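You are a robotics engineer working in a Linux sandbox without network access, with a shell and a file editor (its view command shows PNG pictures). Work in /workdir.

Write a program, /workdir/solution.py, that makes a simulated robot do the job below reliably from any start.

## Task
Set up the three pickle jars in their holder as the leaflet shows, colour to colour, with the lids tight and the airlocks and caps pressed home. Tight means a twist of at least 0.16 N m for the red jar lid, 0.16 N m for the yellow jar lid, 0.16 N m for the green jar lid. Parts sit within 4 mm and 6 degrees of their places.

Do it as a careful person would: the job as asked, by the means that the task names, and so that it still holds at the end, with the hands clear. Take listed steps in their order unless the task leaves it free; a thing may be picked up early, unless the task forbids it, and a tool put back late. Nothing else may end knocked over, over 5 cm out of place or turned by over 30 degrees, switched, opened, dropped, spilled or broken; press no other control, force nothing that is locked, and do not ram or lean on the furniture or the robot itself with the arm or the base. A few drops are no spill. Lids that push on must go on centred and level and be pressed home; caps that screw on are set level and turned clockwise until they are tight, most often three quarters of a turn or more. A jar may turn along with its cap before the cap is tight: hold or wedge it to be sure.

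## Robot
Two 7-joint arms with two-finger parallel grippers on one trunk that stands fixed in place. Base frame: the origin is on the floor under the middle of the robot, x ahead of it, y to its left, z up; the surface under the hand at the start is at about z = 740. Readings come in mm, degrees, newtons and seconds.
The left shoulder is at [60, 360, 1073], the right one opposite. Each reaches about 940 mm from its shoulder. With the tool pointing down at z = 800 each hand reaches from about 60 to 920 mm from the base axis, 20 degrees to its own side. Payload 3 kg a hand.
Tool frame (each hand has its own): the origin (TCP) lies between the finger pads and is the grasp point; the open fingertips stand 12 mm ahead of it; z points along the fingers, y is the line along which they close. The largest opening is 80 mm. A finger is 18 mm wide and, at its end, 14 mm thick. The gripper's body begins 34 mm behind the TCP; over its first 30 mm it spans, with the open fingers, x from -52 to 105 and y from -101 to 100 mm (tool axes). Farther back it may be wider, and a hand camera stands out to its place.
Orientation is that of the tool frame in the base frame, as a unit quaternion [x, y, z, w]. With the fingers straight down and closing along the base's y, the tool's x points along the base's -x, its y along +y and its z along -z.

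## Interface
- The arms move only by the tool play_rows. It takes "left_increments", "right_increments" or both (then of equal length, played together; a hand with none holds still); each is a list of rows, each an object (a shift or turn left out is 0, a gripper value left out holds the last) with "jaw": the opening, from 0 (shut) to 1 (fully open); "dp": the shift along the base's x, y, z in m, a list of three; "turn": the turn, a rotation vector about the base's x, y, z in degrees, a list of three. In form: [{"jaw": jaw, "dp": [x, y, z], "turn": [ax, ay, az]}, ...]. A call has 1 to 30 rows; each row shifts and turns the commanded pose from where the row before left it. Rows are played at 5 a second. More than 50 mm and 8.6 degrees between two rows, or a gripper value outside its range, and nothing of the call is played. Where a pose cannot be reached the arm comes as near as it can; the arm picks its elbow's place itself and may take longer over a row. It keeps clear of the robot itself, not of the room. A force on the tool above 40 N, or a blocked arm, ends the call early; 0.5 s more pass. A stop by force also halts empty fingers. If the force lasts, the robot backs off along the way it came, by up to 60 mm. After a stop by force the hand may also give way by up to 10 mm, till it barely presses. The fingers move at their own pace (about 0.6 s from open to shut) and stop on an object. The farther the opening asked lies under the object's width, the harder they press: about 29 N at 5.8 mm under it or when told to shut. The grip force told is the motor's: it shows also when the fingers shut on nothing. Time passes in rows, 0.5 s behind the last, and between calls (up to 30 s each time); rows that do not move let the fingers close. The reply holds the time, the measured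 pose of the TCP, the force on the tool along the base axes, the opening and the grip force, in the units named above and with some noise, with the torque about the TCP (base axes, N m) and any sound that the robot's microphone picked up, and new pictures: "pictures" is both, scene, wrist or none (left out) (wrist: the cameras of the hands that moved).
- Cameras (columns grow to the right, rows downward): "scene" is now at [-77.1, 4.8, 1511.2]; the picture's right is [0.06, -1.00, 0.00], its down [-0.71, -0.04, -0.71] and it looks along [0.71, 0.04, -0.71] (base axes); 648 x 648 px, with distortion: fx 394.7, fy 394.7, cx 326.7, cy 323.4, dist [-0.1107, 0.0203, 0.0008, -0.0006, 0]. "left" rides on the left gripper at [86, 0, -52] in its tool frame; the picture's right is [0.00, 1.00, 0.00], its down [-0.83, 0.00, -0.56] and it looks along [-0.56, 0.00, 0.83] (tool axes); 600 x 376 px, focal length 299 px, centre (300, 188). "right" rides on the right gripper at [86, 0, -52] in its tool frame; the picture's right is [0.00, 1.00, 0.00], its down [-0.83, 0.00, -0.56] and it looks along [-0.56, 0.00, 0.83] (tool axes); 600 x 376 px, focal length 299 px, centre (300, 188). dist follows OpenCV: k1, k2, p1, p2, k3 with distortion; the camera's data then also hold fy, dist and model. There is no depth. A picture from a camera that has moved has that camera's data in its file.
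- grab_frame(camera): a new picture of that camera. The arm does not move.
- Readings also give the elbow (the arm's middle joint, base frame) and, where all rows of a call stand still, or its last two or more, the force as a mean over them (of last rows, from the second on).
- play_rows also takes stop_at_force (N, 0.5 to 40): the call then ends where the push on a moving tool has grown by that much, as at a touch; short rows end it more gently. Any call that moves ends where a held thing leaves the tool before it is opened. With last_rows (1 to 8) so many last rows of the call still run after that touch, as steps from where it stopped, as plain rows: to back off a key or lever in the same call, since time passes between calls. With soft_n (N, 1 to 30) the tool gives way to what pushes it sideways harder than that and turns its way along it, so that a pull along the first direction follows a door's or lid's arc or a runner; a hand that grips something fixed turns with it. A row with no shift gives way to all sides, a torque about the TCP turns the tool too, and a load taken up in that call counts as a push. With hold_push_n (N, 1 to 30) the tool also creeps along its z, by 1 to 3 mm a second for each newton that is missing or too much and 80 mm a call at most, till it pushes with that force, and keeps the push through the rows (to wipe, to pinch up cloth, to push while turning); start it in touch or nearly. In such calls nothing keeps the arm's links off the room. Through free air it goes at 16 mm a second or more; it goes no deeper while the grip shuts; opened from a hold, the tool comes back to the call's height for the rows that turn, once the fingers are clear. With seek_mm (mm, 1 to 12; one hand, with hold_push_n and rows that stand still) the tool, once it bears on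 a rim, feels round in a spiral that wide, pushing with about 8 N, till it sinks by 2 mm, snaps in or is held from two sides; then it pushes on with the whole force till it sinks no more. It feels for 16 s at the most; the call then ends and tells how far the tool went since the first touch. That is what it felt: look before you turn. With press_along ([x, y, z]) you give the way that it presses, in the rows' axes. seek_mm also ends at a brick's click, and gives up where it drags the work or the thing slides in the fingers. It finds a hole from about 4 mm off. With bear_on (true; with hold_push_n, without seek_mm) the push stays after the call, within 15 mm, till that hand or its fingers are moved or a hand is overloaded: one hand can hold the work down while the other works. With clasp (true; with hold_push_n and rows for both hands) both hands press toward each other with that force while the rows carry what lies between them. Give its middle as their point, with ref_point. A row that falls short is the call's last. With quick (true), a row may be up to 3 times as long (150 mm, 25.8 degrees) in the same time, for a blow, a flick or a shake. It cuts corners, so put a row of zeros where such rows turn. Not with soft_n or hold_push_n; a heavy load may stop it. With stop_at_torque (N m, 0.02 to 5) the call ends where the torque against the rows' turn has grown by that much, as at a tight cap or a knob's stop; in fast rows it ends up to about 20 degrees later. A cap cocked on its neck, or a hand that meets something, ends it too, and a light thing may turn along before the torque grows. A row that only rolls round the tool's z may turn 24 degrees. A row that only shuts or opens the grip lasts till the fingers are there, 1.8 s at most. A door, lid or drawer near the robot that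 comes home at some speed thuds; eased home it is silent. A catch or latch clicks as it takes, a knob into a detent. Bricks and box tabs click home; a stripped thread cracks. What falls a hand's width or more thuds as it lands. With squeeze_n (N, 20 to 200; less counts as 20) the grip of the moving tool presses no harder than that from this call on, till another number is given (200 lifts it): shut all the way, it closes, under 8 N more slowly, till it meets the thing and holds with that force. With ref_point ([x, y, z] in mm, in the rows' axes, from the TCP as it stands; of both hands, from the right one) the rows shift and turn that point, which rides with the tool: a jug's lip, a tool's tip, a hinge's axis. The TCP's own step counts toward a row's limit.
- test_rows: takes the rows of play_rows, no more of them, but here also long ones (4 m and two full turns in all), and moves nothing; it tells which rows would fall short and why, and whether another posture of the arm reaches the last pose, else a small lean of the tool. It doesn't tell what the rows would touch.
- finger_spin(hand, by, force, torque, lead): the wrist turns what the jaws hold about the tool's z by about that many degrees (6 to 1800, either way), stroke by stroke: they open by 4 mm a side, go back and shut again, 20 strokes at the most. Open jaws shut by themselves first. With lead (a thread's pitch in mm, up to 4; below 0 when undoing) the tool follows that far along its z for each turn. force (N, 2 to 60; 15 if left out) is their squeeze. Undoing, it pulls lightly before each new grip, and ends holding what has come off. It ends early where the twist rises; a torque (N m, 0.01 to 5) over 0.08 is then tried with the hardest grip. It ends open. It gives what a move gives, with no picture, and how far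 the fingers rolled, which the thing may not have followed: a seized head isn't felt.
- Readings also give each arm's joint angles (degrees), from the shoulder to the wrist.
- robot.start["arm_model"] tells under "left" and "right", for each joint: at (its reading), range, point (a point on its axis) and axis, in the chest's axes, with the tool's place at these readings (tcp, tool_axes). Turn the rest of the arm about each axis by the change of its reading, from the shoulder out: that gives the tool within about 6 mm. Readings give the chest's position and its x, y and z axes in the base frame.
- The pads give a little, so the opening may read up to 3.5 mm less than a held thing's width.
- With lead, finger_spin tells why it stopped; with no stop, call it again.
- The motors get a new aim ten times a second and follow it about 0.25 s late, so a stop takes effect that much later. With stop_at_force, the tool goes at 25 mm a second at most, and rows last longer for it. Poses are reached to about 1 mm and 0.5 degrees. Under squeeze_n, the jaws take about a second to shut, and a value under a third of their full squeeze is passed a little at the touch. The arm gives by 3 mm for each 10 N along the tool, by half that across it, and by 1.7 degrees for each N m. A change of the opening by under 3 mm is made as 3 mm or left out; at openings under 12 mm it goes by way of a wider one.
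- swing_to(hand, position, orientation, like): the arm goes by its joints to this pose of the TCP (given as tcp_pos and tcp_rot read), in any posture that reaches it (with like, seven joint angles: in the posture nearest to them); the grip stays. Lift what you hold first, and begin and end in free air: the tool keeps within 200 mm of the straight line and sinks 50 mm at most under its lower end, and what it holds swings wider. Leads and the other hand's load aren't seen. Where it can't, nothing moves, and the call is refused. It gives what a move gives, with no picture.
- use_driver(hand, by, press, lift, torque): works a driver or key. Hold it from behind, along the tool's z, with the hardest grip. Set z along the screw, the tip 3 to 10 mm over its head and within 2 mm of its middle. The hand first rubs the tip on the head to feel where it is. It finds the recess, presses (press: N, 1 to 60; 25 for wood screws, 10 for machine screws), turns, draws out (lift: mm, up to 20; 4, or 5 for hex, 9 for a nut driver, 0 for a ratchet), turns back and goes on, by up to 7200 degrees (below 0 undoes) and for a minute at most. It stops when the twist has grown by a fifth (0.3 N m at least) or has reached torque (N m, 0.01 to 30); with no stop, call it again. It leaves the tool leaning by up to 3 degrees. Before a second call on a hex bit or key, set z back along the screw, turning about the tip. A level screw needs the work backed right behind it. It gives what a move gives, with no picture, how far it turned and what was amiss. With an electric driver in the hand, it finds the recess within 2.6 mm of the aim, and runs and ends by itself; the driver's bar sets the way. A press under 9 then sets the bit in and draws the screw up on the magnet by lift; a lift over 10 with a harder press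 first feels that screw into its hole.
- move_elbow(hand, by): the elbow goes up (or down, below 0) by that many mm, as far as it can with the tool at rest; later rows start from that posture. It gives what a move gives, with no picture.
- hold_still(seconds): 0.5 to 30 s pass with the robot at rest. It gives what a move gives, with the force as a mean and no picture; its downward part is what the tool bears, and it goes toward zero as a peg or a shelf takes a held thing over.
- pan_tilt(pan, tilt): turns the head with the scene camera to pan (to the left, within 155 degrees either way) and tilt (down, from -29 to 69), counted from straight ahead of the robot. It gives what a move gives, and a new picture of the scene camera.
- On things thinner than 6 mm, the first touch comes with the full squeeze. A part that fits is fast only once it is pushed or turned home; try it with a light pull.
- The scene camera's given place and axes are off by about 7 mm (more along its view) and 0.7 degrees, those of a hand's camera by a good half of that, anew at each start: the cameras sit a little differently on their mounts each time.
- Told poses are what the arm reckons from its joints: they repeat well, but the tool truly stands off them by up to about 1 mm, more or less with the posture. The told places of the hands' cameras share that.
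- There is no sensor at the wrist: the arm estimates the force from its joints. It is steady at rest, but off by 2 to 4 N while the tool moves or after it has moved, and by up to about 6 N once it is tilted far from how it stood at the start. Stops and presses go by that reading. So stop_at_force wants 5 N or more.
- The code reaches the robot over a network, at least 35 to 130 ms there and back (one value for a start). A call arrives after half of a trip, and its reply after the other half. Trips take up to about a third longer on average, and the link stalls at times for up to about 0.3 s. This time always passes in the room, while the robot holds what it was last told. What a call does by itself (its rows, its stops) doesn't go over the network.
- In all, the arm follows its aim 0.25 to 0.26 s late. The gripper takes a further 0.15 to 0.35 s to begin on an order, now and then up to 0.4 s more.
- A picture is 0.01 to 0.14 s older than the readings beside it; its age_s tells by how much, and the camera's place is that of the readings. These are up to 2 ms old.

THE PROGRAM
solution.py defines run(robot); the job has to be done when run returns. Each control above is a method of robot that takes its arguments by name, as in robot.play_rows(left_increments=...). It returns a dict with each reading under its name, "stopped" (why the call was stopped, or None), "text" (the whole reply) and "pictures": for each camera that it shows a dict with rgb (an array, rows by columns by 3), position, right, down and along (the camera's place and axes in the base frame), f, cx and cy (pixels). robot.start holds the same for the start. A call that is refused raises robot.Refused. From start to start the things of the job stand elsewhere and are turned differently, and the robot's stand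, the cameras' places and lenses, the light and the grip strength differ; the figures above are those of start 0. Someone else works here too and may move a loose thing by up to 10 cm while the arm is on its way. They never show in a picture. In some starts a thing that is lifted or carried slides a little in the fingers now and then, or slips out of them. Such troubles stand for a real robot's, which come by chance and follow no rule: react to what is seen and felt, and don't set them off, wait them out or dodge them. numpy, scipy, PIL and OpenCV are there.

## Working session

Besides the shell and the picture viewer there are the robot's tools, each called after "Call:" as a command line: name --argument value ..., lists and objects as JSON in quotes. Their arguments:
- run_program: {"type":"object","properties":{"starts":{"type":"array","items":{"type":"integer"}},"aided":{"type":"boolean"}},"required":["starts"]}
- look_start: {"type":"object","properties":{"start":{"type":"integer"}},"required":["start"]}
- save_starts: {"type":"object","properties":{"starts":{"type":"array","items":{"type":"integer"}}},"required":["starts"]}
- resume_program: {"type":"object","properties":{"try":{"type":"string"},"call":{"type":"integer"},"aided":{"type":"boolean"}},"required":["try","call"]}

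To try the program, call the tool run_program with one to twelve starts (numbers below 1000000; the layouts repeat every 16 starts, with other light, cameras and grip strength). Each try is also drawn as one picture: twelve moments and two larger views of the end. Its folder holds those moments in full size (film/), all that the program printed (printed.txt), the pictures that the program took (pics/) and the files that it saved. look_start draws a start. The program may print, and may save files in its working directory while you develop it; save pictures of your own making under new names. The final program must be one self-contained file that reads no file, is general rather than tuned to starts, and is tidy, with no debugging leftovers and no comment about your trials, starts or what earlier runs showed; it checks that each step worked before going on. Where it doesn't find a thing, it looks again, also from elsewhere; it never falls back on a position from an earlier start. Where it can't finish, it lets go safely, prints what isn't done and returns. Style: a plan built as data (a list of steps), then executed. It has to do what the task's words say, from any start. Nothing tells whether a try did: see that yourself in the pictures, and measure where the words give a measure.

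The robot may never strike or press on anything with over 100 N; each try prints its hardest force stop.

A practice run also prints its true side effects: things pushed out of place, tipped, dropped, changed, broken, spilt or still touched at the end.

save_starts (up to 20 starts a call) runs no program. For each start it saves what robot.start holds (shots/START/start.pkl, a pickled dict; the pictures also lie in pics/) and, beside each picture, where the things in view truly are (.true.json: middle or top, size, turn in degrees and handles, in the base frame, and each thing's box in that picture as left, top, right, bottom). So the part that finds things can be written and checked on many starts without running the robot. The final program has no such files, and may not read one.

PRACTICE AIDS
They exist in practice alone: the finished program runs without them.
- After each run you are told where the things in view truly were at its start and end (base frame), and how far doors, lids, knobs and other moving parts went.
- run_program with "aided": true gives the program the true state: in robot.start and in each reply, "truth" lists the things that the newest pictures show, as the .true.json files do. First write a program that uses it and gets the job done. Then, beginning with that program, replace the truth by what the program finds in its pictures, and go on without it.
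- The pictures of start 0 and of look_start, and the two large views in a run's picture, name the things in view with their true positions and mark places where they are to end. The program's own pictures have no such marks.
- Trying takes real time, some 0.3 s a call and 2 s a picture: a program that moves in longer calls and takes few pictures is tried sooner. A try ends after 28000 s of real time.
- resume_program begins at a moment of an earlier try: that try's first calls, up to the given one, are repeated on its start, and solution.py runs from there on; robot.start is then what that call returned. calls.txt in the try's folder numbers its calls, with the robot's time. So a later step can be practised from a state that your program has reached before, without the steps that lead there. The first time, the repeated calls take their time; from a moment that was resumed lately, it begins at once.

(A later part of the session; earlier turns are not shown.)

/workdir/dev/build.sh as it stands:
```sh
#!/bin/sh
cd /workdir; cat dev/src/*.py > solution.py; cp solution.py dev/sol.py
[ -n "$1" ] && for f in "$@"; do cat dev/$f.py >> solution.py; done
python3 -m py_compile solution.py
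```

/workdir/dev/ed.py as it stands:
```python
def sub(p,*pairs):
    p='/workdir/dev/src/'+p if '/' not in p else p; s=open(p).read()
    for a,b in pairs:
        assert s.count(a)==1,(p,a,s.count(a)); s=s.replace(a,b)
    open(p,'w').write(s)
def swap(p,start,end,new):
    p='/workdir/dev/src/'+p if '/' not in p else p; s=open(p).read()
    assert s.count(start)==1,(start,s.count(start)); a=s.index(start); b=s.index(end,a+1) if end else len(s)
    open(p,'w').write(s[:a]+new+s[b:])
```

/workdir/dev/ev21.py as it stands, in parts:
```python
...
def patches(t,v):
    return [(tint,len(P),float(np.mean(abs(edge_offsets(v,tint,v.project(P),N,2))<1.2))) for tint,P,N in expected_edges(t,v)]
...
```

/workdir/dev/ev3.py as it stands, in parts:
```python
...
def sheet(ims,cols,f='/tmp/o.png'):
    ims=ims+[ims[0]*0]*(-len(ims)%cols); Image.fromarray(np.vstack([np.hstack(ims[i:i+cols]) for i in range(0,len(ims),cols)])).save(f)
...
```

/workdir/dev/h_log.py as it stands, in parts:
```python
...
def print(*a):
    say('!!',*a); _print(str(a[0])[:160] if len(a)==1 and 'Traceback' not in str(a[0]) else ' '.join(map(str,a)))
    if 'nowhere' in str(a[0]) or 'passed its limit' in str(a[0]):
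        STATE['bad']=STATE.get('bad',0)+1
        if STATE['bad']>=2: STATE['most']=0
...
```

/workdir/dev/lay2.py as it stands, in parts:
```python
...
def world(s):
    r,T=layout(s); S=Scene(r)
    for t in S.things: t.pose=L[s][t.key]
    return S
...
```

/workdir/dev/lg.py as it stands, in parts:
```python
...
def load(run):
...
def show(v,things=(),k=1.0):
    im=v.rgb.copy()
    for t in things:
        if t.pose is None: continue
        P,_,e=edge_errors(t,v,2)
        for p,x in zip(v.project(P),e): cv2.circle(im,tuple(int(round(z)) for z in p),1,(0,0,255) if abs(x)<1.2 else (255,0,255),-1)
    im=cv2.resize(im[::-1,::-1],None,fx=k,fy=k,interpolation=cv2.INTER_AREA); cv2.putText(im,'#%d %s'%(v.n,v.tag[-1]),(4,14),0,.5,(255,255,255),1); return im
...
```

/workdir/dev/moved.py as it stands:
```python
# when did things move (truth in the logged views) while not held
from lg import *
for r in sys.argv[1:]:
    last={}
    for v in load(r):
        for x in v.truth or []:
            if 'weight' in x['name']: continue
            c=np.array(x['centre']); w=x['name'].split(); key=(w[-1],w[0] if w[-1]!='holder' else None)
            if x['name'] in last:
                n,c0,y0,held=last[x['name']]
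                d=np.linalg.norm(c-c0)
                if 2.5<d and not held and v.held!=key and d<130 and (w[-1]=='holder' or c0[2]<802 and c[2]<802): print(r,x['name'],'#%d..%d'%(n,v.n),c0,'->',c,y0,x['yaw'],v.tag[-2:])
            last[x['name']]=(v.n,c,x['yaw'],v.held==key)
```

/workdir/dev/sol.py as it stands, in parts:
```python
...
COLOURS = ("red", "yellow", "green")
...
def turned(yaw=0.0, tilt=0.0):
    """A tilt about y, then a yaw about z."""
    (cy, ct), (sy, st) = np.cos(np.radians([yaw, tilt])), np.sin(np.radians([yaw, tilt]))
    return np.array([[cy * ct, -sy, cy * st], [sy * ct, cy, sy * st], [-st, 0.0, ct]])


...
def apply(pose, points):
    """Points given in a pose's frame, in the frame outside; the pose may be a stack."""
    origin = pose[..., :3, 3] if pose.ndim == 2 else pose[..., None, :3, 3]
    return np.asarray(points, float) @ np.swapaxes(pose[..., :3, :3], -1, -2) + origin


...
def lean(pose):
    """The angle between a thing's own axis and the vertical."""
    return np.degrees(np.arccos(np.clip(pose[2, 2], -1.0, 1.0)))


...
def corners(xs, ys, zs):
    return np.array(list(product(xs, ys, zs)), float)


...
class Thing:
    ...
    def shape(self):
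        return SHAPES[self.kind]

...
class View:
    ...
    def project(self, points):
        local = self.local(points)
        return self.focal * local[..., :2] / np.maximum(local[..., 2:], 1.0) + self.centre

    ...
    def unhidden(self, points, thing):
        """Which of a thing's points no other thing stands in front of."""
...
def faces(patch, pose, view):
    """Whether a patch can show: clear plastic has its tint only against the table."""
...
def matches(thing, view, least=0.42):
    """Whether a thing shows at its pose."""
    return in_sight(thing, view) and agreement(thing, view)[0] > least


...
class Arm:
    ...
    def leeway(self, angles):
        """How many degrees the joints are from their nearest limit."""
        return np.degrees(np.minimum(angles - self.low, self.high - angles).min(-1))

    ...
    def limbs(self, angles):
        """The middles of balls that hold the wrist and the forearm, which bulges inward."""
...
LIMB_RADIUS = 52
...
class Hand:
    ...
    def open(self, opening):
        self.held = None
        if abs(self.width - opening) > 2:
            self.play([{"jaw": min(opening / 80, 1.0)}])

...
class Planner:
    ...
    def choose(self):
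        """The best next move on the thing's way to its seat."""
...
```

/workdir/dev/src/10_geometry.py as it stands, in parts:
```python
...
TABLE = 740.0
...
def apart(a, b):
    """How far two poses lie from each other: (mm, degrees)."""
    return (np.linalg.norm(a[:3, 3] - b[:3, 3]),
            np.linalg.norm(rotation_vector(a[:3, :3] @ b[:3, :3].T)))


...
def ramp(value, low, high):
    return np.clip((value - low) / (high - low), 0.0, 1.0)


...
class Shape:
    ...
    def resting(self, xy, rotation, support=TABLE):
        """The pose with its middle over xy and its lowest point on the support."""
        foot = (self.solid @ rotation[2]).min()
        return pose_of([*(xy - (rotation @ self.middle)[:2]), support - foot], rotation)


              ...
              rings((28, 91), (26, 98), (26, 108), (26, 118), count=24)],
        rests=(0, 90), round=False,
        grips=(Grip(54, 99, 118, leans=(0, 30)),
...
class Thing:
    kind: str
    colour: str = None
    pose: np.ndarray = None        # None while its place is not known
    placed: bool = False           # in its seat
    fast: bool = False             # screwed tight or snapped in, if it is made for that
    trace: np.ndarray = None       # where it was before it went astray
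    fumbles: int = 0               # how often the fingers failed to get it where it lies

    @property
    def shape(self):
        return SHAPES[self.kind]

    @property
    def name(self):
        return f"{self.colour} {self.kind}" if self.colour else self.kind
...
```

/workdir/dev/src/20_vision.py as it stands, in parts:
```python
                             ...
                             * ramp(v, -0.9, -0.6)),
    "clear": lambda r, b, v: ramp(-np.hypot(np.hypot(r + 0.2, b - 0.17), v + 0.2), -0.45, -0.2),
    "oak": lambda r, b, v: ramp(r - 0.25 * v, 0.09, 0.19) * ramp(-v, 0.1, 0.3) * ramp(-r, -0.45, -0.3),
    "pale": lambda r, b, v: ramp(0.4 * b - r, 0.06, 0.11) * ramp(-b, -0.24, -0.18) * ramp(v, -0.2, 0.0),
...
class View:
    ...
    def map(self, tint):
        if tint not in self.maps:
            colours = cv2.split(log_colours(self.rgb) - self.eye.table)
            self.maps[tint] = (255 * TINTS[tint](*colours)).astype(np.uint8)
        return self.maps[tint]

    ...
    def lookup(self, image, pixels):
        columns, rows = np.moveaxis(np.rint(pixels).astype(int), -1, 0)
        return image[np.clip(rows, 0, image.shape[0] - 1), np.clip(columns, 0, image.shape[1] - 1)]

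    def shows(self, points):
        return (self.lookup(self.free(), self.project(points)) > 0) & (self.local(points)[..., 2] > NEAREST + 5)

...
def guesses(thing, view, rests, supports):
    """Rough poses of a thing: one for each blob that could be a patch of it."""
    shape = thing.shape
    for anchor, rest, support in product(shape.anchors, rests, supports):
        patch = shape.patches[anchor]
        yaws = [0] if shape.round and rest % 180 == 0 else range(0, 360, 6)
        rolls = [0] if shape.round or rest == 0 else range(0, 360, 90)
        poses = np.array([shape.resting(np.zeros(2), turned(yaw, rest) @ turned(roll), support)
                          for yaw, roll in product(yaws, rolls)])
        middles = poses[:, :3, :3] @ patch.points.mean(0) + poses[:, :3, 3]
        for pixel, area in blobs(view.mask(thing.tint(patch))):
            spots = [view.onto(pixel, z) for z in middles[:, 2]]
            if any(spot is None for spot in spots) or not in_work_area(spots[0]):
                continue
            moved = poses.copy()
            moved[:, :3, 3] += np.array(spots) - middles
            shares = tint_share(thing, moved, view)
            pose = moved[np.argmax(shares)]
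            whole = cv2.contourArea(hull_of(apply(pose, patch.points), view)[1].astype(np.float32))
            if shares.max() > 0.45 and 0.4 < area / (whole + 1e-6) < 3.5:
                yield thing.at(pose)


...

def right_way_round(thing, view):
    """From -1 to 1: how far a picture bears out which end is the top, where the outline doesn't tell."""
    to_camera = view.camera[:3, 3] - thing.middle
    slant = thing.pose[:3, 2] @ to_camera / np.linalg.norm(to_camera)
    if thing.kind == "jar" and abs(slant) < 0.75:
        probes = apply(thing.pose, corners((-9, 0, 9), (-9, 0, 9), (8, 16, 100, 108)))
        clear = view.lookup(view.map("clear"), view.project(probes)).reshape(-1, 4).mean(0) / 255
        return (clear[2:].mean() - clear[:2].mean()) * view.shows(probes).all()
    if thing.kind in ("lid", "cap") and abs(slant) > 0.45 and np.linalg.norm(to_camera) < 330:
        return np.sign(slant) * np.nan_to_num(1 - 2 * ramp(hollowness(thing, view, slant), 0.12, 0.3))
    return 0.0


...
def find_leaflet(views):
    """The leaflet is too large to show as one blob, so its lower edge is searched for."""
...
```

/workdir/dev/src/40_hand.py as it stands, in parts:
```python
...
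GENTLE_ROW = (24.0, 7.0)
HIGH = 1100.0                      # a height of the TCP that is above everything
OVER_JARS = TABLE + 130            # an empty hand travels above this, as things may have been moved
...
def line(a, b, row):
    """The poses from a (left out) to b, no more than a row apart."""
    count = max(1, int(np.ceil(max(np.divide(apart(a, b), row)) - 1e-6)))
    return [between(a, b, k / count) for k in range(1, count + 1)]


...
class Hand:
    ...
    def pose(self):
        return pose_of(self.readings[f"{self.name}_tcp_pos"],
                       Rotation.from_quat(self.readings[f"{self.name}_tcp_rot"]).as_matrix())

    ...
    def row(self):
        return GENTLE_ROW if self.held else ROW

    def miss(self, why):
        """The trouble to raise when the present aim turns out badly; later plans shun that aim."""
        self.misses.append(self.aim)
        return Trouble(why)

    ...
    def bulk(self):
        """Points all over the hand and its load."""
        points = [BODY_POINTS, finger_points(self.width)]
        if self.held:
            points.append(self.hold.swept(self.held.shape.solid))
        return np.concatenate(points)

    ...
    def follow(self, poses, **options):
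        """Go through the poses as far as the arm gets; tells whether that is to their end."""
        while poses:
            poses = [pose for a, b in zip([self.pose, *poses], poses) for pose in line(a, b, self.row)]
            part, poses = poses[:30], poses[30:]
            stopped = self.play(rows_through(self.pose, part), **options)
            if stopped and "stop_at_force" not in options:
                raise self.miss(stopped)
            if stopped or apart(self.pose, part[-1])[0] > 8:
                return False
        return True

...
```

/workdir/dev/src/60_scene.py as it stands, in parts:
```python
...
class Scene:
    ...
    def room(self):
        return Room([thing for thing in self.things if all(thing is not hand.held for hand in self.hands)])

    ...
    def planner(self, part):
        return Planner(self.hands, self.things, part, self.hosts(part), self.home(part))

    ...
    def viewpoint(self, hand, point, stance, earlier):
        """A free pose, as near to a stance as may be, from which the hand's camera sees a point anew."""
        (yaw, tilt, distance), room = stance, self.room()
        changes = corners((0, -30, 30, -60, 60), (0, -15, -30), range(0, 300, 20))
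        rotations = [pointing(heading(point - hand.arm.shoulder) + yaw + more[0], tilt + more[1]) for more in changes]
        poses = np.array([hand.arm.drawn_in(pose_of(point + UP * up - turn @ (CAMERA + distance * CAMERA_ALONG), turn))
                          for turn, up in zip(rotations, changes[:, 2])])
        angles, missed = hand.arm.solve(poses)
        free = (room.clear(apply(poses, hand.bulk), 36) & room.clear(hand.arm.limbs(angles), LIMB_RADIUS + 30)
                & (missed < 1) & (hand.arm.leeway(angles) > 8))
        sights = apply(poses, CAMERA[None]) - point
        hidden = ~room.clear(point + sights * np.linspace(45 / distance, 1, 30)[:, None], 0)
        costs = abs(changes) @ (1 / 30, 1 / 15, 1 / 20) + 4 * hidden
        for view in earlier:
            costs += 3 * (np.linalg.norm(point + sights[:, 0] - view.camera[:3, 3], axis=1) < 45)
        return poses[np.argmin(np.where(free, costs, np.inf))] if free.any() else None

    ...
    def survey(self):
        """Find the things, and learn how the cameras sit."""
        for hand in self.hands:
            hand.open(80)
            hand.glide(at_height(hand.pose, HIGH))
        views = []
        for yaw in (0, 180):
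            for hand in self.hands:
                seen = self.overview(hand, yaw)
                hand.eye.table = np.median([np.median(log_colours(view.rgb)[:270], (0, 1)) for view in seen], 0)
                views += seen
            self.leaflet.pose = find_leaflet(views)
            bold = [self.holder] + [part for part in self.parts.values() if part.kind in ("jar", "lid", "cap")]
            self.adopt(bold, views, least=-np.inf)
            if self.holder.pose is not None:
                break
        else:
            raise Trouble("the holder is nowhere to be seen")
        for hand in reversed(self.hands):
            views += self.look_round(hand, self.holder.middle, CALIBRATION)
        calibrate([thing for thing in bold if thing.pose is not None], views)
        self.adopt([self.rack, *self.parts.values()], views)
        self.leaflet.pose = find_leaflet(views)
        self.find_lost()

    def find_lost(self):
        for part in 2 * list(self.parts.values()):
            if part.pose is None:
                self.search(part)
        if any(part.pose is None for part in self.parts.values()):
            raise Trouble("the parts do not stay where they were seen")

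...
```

View /tmp/o.png

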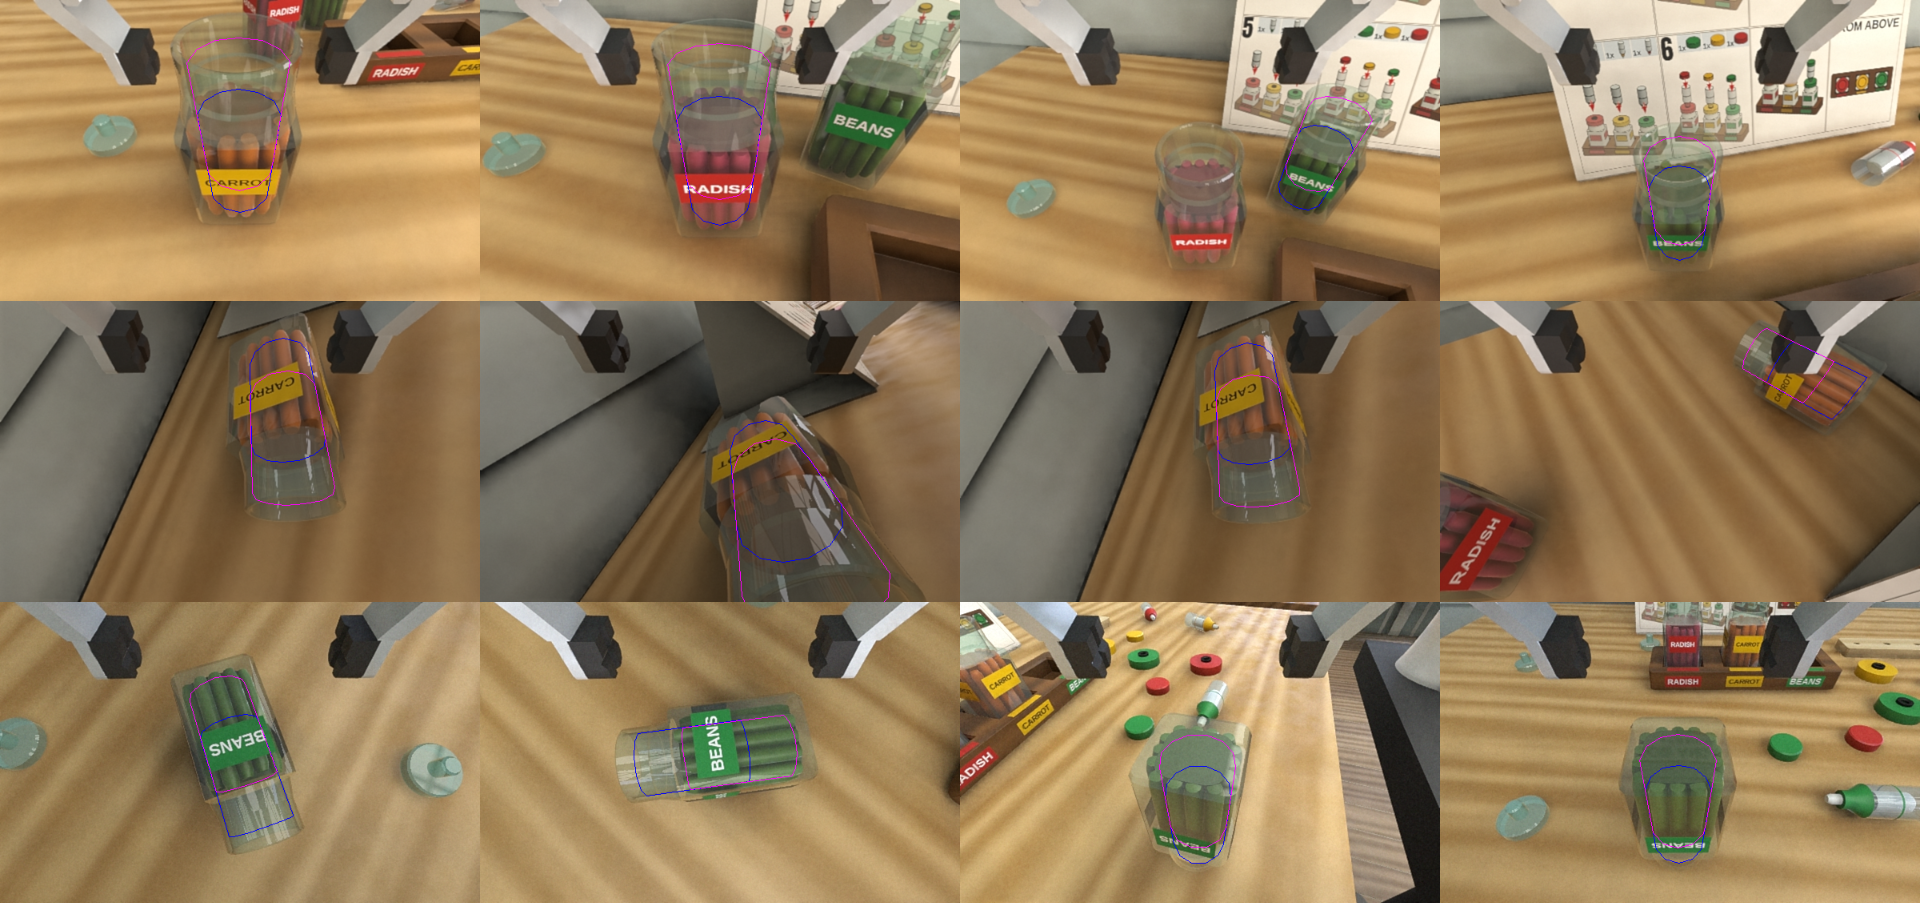

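```bash
cd /workdir/dev; cat > ev38.py <<'E'
# which end of a jar is the top: the lettering on its labels
from lg import *
import os
GRID=corners((29.2,),np.arange(-18,18.1,.5),np.arange(50,66.1,.5)).reshape(73,33,3)
def letterings(jar,view):
    for yaw in (0,90,180,270):
        points=apply(jar.pose,GRID.reshape(-1,3)@turned(yaw).T)
        patch=jar.shape.patches[yaw//90]
        if faces(patch,jar.pose,view) and view.unhidden(points[::7],jar).all():
            pixels=view.project(points).reshape(73,33,2).astype(np.float32)
            grey=cv2.remap(view.rgb[...,1].astype(np.float32),pixels,None,cv2.INTER_LINEAR)
            yield min(np.linalg.norm(pixels[-1,16]-pixels[0,16])/36, 1.5*np.linalg.norm(pixels[36,-1]-pixels[36,0])/16),cv2.GaussianBlur(grey,(0,0),1.2)
def alikeness(a,b):
    f=lambda x:x-cv2.blur(x,(15,1)) if 0 else x-x.mean(0)
    return cv2.matchTemplate(f(a),f(b)[3:-3,3:-3],cv2.TM_CCOEFF_NORMED).max()
if __name__=='__main__':
  D=[]
  for r in sorted(os.listdir('/workdir/runs')):
    if not os.path.exists(f'/workdir/runs/{r}/log.pkl') or r<'022': continue
    V=load(r); first=next(v for v in V if 'take' in v.tag); SV=[v for v in V if v.n<first.n]
    for c in COLOURS:
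        j0=first.T['jar',c]
        for v in SV: v.things=first.things
        L=[x for v in SV if matches(j0,v,.5) for x in letterings(j0,v)]
        if not L: print('no ref',r,c); continue
        q,ref=max(L,key=lambda x:x[0])
        for v in V:
            j=v.T['jar',c]
            if j.pose is None or v.n<first.n or v.held==j.key or j.placed: continue
            if not matches(j,v,.5): continue
            for s,g in letterings(j,v):
                D.append(dict(r=r,n=v.n,c=c,lean=lean(j.pose),q=q,s=s,a=alikeness(ref,g),b=alikeness(ref,g[::-1,::-1])))
  pickle.dump(D,open('/tmp/j.pkl','wb')); print(len(D))
E
python3 ev38.py; cat > /tmp/s.py <<'E'
import pickle,numpy as np,collections
D=pickle.load(open('/tmp/j.pkl','rb'))
G=collections.defaultdict(list)
odd=lambda d:d['r']=='027_start145' and d['c']=='green' and d['n']>230
for d in D:
    if d['lean']>20 or odd(d): G[d['r'],d['c'],round(d['lean']),round(float(d['q']),2)].append('%d:%.2f/%.2f(%.1f)'%(d['n'],d['a'],d['b'],d['s']))
for k in G: print(k,*G[k][:12])
for c in('red','yellow','green'):
  for lo,hi in((0,.8),(.8,1.2),(1.2,9)):
    U=[d for d in D if d['c']==c and d['lean']<20 and not odd(d) and lo<d['s']<hi]
    if U: print(c,lo,len(U),'a-b',np.percentile([d['a']-d['b'] for d in U],[0,5,25,50,90]).round(2),'a',np.percentile([d['a'] for d in U],[0,5,50]).round(2),'q',np.percentile([d['q'] for d in U],[0,50,100]).round(2))
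E
python3 /tmp/s.py
```

```text
261
('022_start110', 'green', 90, 0.82) 180:0.77/0.12(2.4)
('025_start121', 'yellow', 90, 0.99) 231:0.68/0.14(2.2) 269:0.62/0.14(1.9) 306:0.61/0.20(2.2) 344:0.64/0.14(2.2) 419:0.60/0.14(2.2) 456:0.67/0.15(2.1) 494:0.56/0.29(2.4) 497:0.08/0.50(2.9) 497:0.13/0.55(3.2)
('026_start137', 'yellow', 90, 0.97) 197:0.78/0.22(1.9)
('027_start145', 'green', 90, 1.82) 256:0.21/0.95(2.1) 261:0.19/0.91(2.0) 266:0.19/0.93(2.0) 272:0.19/0.92(2.1) 277:0.18/0.91(2.1) 284:0.23/0.93(2.3)
('027_start145', 'green', 0, 1.82) 304:0.28/0.91(1.2) 423:0.23/0.90(1.2)
red 0 23 a-b [0.25 0.27 0.32 0.43 0.59] a [0.29 0.31 0.64] q [0.68 0.93 1.68]
red 0.8 29 a-b [0.46 0.5  0.55 0.62 0.71] a [0.58 0.6  0.73] q [0.68 1.37 1.68]
red 1.2 47 a-b [0.22 0.28 0.57 0.62 0.78] a [0.29 0.41 0.7 ] q [0.63 0.93 1.68]
yellow 0 4 a-b [0.14 0.16 0.25 0.37 0.5 ] a [0.34 0.35 0.6 ] q [0.81 1.27 1.52]
yellow 0.8 11 a-b [0.15 0.23 0.45 0.57 0.7 ] a [0.48 0.56 0.81] q [0.67 0.81 1.52]
yellow 1.2 28 a-b [0.12 0.21 0.42 0.57 0.68] a [0.42 0.5  0.82] q [0.61 1.12 1.64]
green 0 6 a-b [-0.23 -0.1   0.3   0.41  0.59] a [0.4  0.46 0.72] q [0.65 0.77 1.64]
green 0.8 41 a-b [0.02 0.24 0.48 0.63 0.73] a [0.48 0.53 0.87] q [0.63 1.31 1.82]
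green 1.2 53 a-b [0.23 0.35 0.63 0.7  0.77] a [0.5  0.55 0.89] q [0.63 1.27 1.82]
```

```bash
cd /workdir/dev; python3 - <<'E'
from ed import *
sub('10_geometry.py',
('''        rests=(0, 90), round=False,''','''        rests=(0, 90, 180), round=False,'''),
('''    fumbles: int = 0 ''','''    lettering: np.ndarray = None   # how a jar's label looks the right way up
    fumbles: int = 0 '''))
sub('20_vision.py',
('''    "clear": lambda r, b, v: ramp(-np.hypot(np.hypot(r + 0.2, b - 0.17), v + 0.2), -0.45, -0.2),
''',''),
('''rolls = [0] if shape.round or rest == 0 else''','''rolls = [0] if shape.round or rest % 180 == 0 else'''),
('''def right_way_round(thing, view):''','''def letterings(jar, view):
    """For each label that shows: how many pixels a mm of it gets, and a square-on picture of it."""
    grid = corners((29.2,), np.linspace(-18, 18, 73), np.linspace(50, 66, 33))
    for yaw, patch in zip((0, 90, 180, 270), jar.shape.patches):
        points = apply(jar.pose, grid @ turned(yaw).T)
        if faces(patch, jar.pose, view) and view.unhidden(points[::7], jar).all():
            pixels = view.project(points).reshape(73, 33, 2).astype(np.float32)
            wide, high = (np.linalg.norm(np.diff(pixels, axis=k), axis=2).mean() for k in (0, 1))
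            grey = cv2.remap(view.rgb[..., 1].astype(np.float32), pixels, None, cv2.INTER_LINEAR)
            yield min(2 * wide, 3 * high), cv2.GaussianBlur(grey - grey.mean(0), (0, 0), 1.2)


def sharpest_lettering(jar, views):
    found = [one for view in views if matches(jar, view, 0.5) for one in letterings(jar, view)]
    return max(found, key=lambda one: one[0], default=(0, None))[1]


def resemblance(picture, other):
    return cv2.matchTemplate(picture, other[3:-3, 3:-3], cv2.TM_CCOEFF_NORMED).max()


def right_way_round(thing, view):'''),
('''    if thing.kind == "jar" and abs(slant) < 0.75:
        probes = apply(thing.pose, corners((-9, 0, 9), (-9, 0, 9), (8, 16, 100, 108)))
        clear = view.lookup(view.map("clear"), view.project(probes)).reshape(-1, 4).mean(0) / 255
        return (clear[2:].mean() - clear[:2].mean()) * view.shows(probes).all()
''','''    if thing.lettering is not None:
        leads = [resemblance(thing.lettering, seen) - resemblance(thing.lettering, seen[::-1, ::-1])
                 for sharpness, seen in letterings(thing, view) if sharpness > 0.8]
        return np.clip(2.5 * sum(leads) / max(len(leads), 1), -1, 1)
'''))
sub('60_scene.py',
('''        self.leaflet.pose = find_leaflet(views)
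        self.find_lost()
''','''        self.leaflet.pose = find_leaflet(views)
        self.find_lost()
        for colour in COLOURS:
            self.parts["jar", colour].lettering = sharpest_lettering(self.parts["jar", colour], views)
'''),
('''        free = (room.clear(apply(poses, hand.bulk), 36) & room.clear(hand.arm.limbs(angles), LIMB_RADIUS + 30)
                & (missed < 1) & (hand.arm.leeway(angles) > 8))
''','''        bulk = apply(poses, hand.bulk)
        floor = TABLE + 12 + max([part.shape.height for part in self.parts.values() if not part.placed], default=0)
        free = (room.clear(bulk, 36) & room.clear(hand.arm.limbs(angles), LIMB_RADIUS + 30)
                & (bulk[..., 2].min(1) > floor) & (missed < 1) & (hand.arm.leeway(angles) > 8))
'''))
sub('40_hand.py',
('''HIGH = 1100.0 ''','''SINKING = 15.0                     # the most that a row goes down, so that a bump stays light
HIGH = 1100.0 '''),
('''            poses = [pose for a, b in zip([self.pose, *poses], poses) for pose in line(a, b, self.row)]
''','''            poses = [pose for a, b in zip([self.pose, *poses], poses) for pose in line(a, b, self.row_between(a, b))]
'''),
('''    def miss(self, why):''','''    def row_between(self, a, b):
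        drop = max(a[2, 3] - b[2, 3], 1e-6)
        return min(self.row[0], SINKING * max(apart(a, b)[0] / drop, 1)), self.row[1]

    def miss(self, why):'''))
E
sh build.sh h_log; cat > /tmp/s.py <<'E'
import sys; sys.path.insert(0,'/workdir/dev')
from lg import *
ims=[]
for r,c in (('025_start121','yellow'),('027_start145','green')):
    V=load(r); first=next(v for v in V if 'take' in v.tag); SV=[v for v in V if v.n<first.n]
    for v in SV: v.things=first.things
    ref=sharpest_lettering(first.T['jar',c],SV); out=[]
    for v in V:
        j=v.T['jar',c]
        if j.pose is not None and v.n>=first.n and v.held!=j.key and matches(j,v):
            j.lettering=ref; out.append('%d:%.1f'%(v.n,right_way_round(j,v)))
            if r=='025_start121' and v.n in(494,497): ims.append(show(v,[j])); print(lean(j.pose),j.pose[:3,2])
    print(*out)
sheet(ims,2)
from lay2 import *
S=world(1); p=S.parts['jar','green']
for xy in ((427,70),(600,300),(750,400)):
    p.pose=p.shape.resting(np.array(xy,float),turned(10,180)); m=S.planner(p).choose(); print(type(m).__name__,m.cost,getattr(m,'hold',None) and m.hold.slant, getattr(m,'spot',None) is not None and lean(m.spot))
E
python3 /tmp/s.py
```

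```text
89.99997613766605 [-2.60527104e-01  9.65466534e-01  4.16476295e-07]
89.99991779187506 [-2.63735633e-01  9.64595001e-01  1.43480245e-06]
115:0.0 231:1.0 269:1.0 306:1.0 344:1.0 384:0.0 419:1.0 456:1.0 459:0.0 494:0.7 497:-1.0 536:0.0
174:0.0 197:1.0 205:0.6 210:0.6 219:1.0 256:-1.0 261:-1.0 266:-1.0 272:-1.0 277:-1.0 284:-1.0 304:-1.0 423:-1.0
Move 25.765130195592803 115.0 90.0
Move 26.738401878986082 115.0 90.0
Move 25.397314488087094 115.0 90.0
```

View /tmp/o.png

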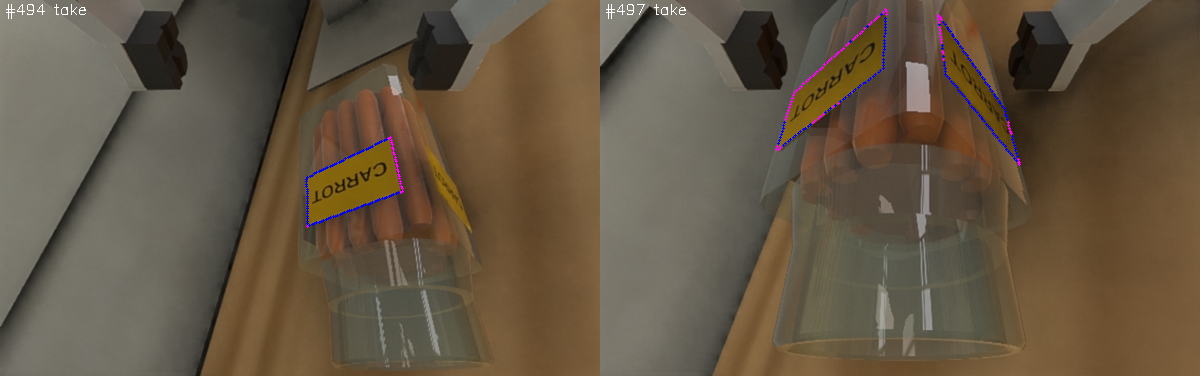

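```bash
cd /workdir/dev; for m in "3:-3,3:-3" "6:-6,4:-4" "8:-8,5:-5"; do sed -i "s/f(b)\[[-0-9:,]*\]/f(b)[$m]/" ev38.py; python3 ev38.py >/dev/null; echo $m; python3 - <<'E'
import pickle,numpy as np
D=pickle.load(open('/tmp/j.pkl','rb'))
odd=lambda d:d['r']=='027_start145' and d['c']=='green' and d['n']>230
U=[d for d in D if d['s']>.8]
l=np.array([(d['a']-d['b'])*(-1 if odd(d) else 1) for d in U]); print(np.percentile(l,[0,1,2,5,10,25,50]).round(2),[(U[k]['r'],U[k]['n'],round(U[k]['a'],2),round(U[k]['b'],2)) for k in np.argsort(l)[:4]])
E
done
```

```text
3:-3,3:-3
[-0.42  0.05  0.18  0.25  0.36  0.52  0.63] [('025_start121', 497, np.float32(0.08), np.float32(0.5)), ('025_start121', 497, np.float32(0.13), np.float32(0.55)), ('025_start113', 204, np.float32(0.48), np.float32(0.46)), ('022_start113', 191, np.float32(0.42), np.float32(0.29))]
6:-6,4:-4
[-0.45  0.06  0.17  0.27  0.36  0.47  0.58] [('025_start121', 497, np.float32(0.09), np.float32(0.54)), ('025_start121', 497, np.float32(0.16), np.float32(0.54)), ('027_start144', 169, np.float32(0.38), np.float32(0.34)), ('022_start113', 191, np.float32(0.39), np.float32(0.28))]
8:-8,5:-5
[-0.4   0.14  0.16  0.25  0.29  0.43  0.54] [('025_start121', 497, np.float32(0.15), np.float32(0.55)), ('025_start121', 497, np.float32(0.23), np.float32(0.55)), ('022_start113', 191, np.float32(0.44), np.float32(0.31)), ('027_start144', 169, np.float32(0.44), np.float32(0.28))]
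```

```bash
cd /workdir/dev; cat > /tmp/s.py <<'E'
import sys; sys.path.insert(0,'/workdir/dev')
from lg import *
ims=[]
V=load('025_start121'); c='yellow'; first=next(v for v in V if 'take' in v.tag); SV=[v for v in V if v.n<first.n]
for v in SV: v.things=first.things
P=[sharpest_lettering(first.T['jar',c],SV)]
for v in V:
    if v.n in(231,494,497): P+=[g for s,g in letterings(v.T['jar',c],v)]
ims=[cv2.cvtColor(cv2.resize(np.clip(128+g.T[::-1]/g.std()*45,0,255).astype(np.uint8),None,fx=4,fy=4),cv2.COLOR_GRAY2RGB) for g in P]
sheet(ims,3)
E
python3 /tmp/s.py
```

```text
(no output)
```

View /tmp/o.png

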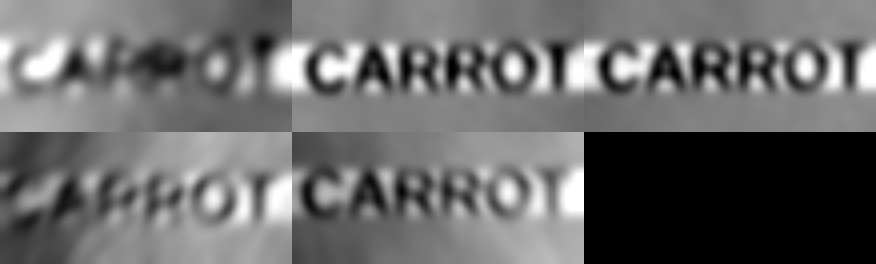

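```bash
cd /workdir/dev; for k in 11 17 25; do sed -i "s/f=lambda x:.*/f=lambda x:x-cv2.blur(x,(1,$k))/; s/f(b)\[[-0-9:,]*\]/f(b)[4:-4,4:-4]/" ev38.py; python3 ev38.py >/dev/null; echo $k; python3 - <<'E'
import pickle,numpy as np
D=pickle.load(open('/tmp/j.pkl','rb'))
odd=lambda d:d['r']=='027_start145' and d['c']=='green' and d['n']>230
U=[d for d in D if d['s']>.8]
l=np.array([(d['a']-d['b'])*(-1 if odd(d) else 1) for d in U]); print(np.percentile(l,[0,1,2,5,10,25,50]).round(2),[(U[k]['r'],U[k]['n'],round(U[k]['a'],2),round(U[k]['b'],2)) for k in np.argsort(l)[:4]])
E
done
```

```text
11
[0.18 0.25 0.27 0.31 0.37 0.44 0.55] [('026_start128', 189, np.float32(0.57), np.float32(0.38)), ('027_start147', 125, np.float32(0.27), np.float32(0.07)), ('026_start131', 122, np.float32(0.35), np.float32(0.11)), ('022_start112', 177, np.float32(0.51), np.float32(0.25))]
17
[0.25 0.27 0.3  0.33 0.38 0.47 0.57] [('027_start150', 180, np.float32(0.66), np.float32(0.41)), ('026_start128', 145, np.float32(0.62), np.float32(0.36)), ('026_start128', 150, np.float32(0.65), np.float32(0.38)), ('026_start128', 189, np.float32(0.53), np.float32(0.25))]
25
[0.23 0.25 0.26 0.31 0.39 0.49 0.58] [('022_start112', 146, np.float32(0.49), np.float32(0.26)), ('026_start128', 150, np.float32(0.58), np.float32(0.33)), ('022_start113', 191, np.float32(0.34), np.float32(0.09)), ('022_start112', 174, np.float32(0.54), np.float32(0.29))]
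```

```bash
cd /workdir/dev; python3 - <<'E'
from ed import *
sub('20_vision.py',('cv2.GaussianBlur(grey - grey.mean(0), (0, 0), 1.2)','cv2.GaussianBlur(grey - cv2.blur(grey, (1, 17)), (0, 0), 1.2)'),('other[3:-3, 3:-3]','other[4:-4, 4:-4]'))
E
sh build.sh h_log h_drop; cd ..; grep -h -B3 "recheck False" runs/02[2-7]*/trace.txt | cut -c1-150 | head -60; cd dev; python3 moved.py 027 2>&1 | tail
```

```text
 163.1 #117     shut 31.4 28.0
 169.3 #122    grasp green airlock ag 0.02/150 err (6.0,-0.4,-1.8) lean 92.7/88 change (-5.1,0.2,3.8) (0.6,2.3,-1.0)
 173.5 #124     feel 8.0 touch (0.6,0.3,6.9) z 760.1
 176.5 #127    recheck False green airlock ag 0.10/172 err (3.0,-8.0,0.0) lean 90.0/90
--
 871.2 #518     shut 36.2 28.1
 880.4 #524    grasp red airlock ag 0.10/87 err (25.3,13.5,-6.6) lean 90.0/100 change (-0.4,-0.0,-0.8) (-0.2,-0.1,-0.0)
 884.4 #526     feel 8.0 touch (0.6,-0.1,5.8) z 758.7
 887.0 #529    recheck False red airlock ag 0.03/150 err (25.0,13.0,0.0) lean 90.0/90
--
 201.9 #135     shut 31.6 38.1
 210.1 #141    grasp green airlock ag 0.01/216 err (27.2,13.7,-0.9) lean 88.8/90 change (-0.1,-0.1,0.0) (0.9,-0.7,-0.6)
 214.2 #143     feel 8.0 touch (0.1,-0.5,5.5) z 758.8
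 216.6 #146    recheck False green airlock ag 0.03/192 err (27.0,15.0,0.0) lean 90.0/90
--
 415.4 #295 STEP put a weight into the green jar
 415.4 #295   take green weight (393.7,206.1,753.5) right slant 15 skew 0 cost 1.1 
 423.9 #300     elbow left [-108.9, 362.1, 1352.0]
 431.0 #305    recheck False green weight ag 0.00/117 err (43.7,23.1,0.5) lean 0.0/0
--
 602.5 #415     shut 40.9 38.3
 608.8 #420    grasp green weight ag 0.86/78 err (0.8,-0.1,0.7) lean 54.9/56 change (-1.3,-0.1,1.1) (0.0,0.0,-0.0)
 612.2 #422     feel 8.0 touch (-1.0,-0.3,4.6) z 766.5
 614.4 #425    recheck False green weight ag 0.00/133 err (22.0,1.0,12.4) lean 55.0/0
--
 922.4 #575   take red airlock (685.8,-478.6,756.0) right slant 60 skew 0 cost 8.6 
 936.4 #579    recheck True red airlock ag 0.36/118 err (-0.3,0.6,-0.0) lean 90.0/90
 939.9 #581     feel 8.0 free (-0.8,0.2,0.0) z 756.0
 939.9 #582    recheck False red airlock ag 0.35/91 err (-0.3,0.6,-0.0) lean 90.0/90
--
1122.2 #701   take red cap (588.7,52.1,747.4) left slant 10 skew 0 cost 8.2 
1129.0 #706    recheck True red cap ag 0.54/120 err (1.4,-0.2,1.4) lean 28.6/180
1132.5 #708     feel 8.0 free (-0.3,-0.8,0.0) z 760.5
1132.5 #709    recheck False red cap ag 0.25/118 err (1.4,-0.2,1.4) lean 28.6/180
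--
1638.2 #991     shut 36.9 38.1
1642.3 #996    grasp red cap ag 0.77/73 err (0.3,0.3,-0.0) lean 54.8/55 change (-0.5,0.2,-0.1) (0.4,-0.2,-0.9)
1645.3 #998     feel 8.0 touch (-0.3,0.2,5.9) z 763.0
1647.5 #1001    recheck False red cap ag 0.00/107 err (17.0,6.0,13.3) lean 55.0/0
--
  83.4 #73     elbow right [-85.0, -310.2, 1361.1]
 115.0 #99 STEP fetch forward what the jars would hem in
 115.0 #99   take green airlock (810.2,71.3,756.0) left slant 100 skew 0 cost 12.8 to (408.2,111.8,756.0) lean 90
 149.7 #104    recheck False green airlock ag 0.00/221 err (-15.8,69.3,-0.0) lean 90.0/90
--
 217.1 #135     shut 31.2 34.5
 223.7 #140    grasp green airlock ag 0.04/104 err (-6.4,3.6,2.4) lean 92.6/90 change (4.5,-1.0,-1.1) (2.7,-2.3,-2.8)
 227.7 #142     feel 8.0 touch (-0.2,-0.0,5.6) z 758.8
 230.8 #145    recheck False green airlock ag 0.03/151 err (-9.0,1.0,0.0) lean 90.0/90
--
 818.9 #477     shut 34.2 45.2
 826.7 #483    grasp green airlock ag 0.03/225 err (-17.0,31.7,-1.9) lean 90.7/90 change (-2.1,-4.3,2.0) (-0.8,0.1,-5.6)
 830.6 #485     feel 8.0 touch (-0.2,1.0,5.2) z 756.0
 833.0 #488    recheck False green airlock ag 0.01/197 err (-19.0,26.0,0.0) lean 90.0/90
--
 533.8 #327    VAULT left
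 543.5 #331    grasp yellow airlock ag 0.12/43 err (9.8,-19.8,23.0) lean 89.3/55 change (-4.0,-0.0,-5.4) (0.5,0.3,-0.6)
 546.4 #332     feel 8.0 touch (0.1,-0.5,8.9) z 759.9
 548.8 #335    recheck False yellow airlock ag 0.00/141 err (11.0,-29.0,0.0) lean 90.0/90
--
027 yellow jar lid #254..269 [ 611. -143.  750.] -> [ 615. -144.  750.] 30.0 30.0 ['look_round', 'picture_from']
027 green jar lid #358..371 [ 716. -211.  750.] -> [ 712. -211.  750.] -89.0 -89.0 ['look_round', 'picture_from']
```

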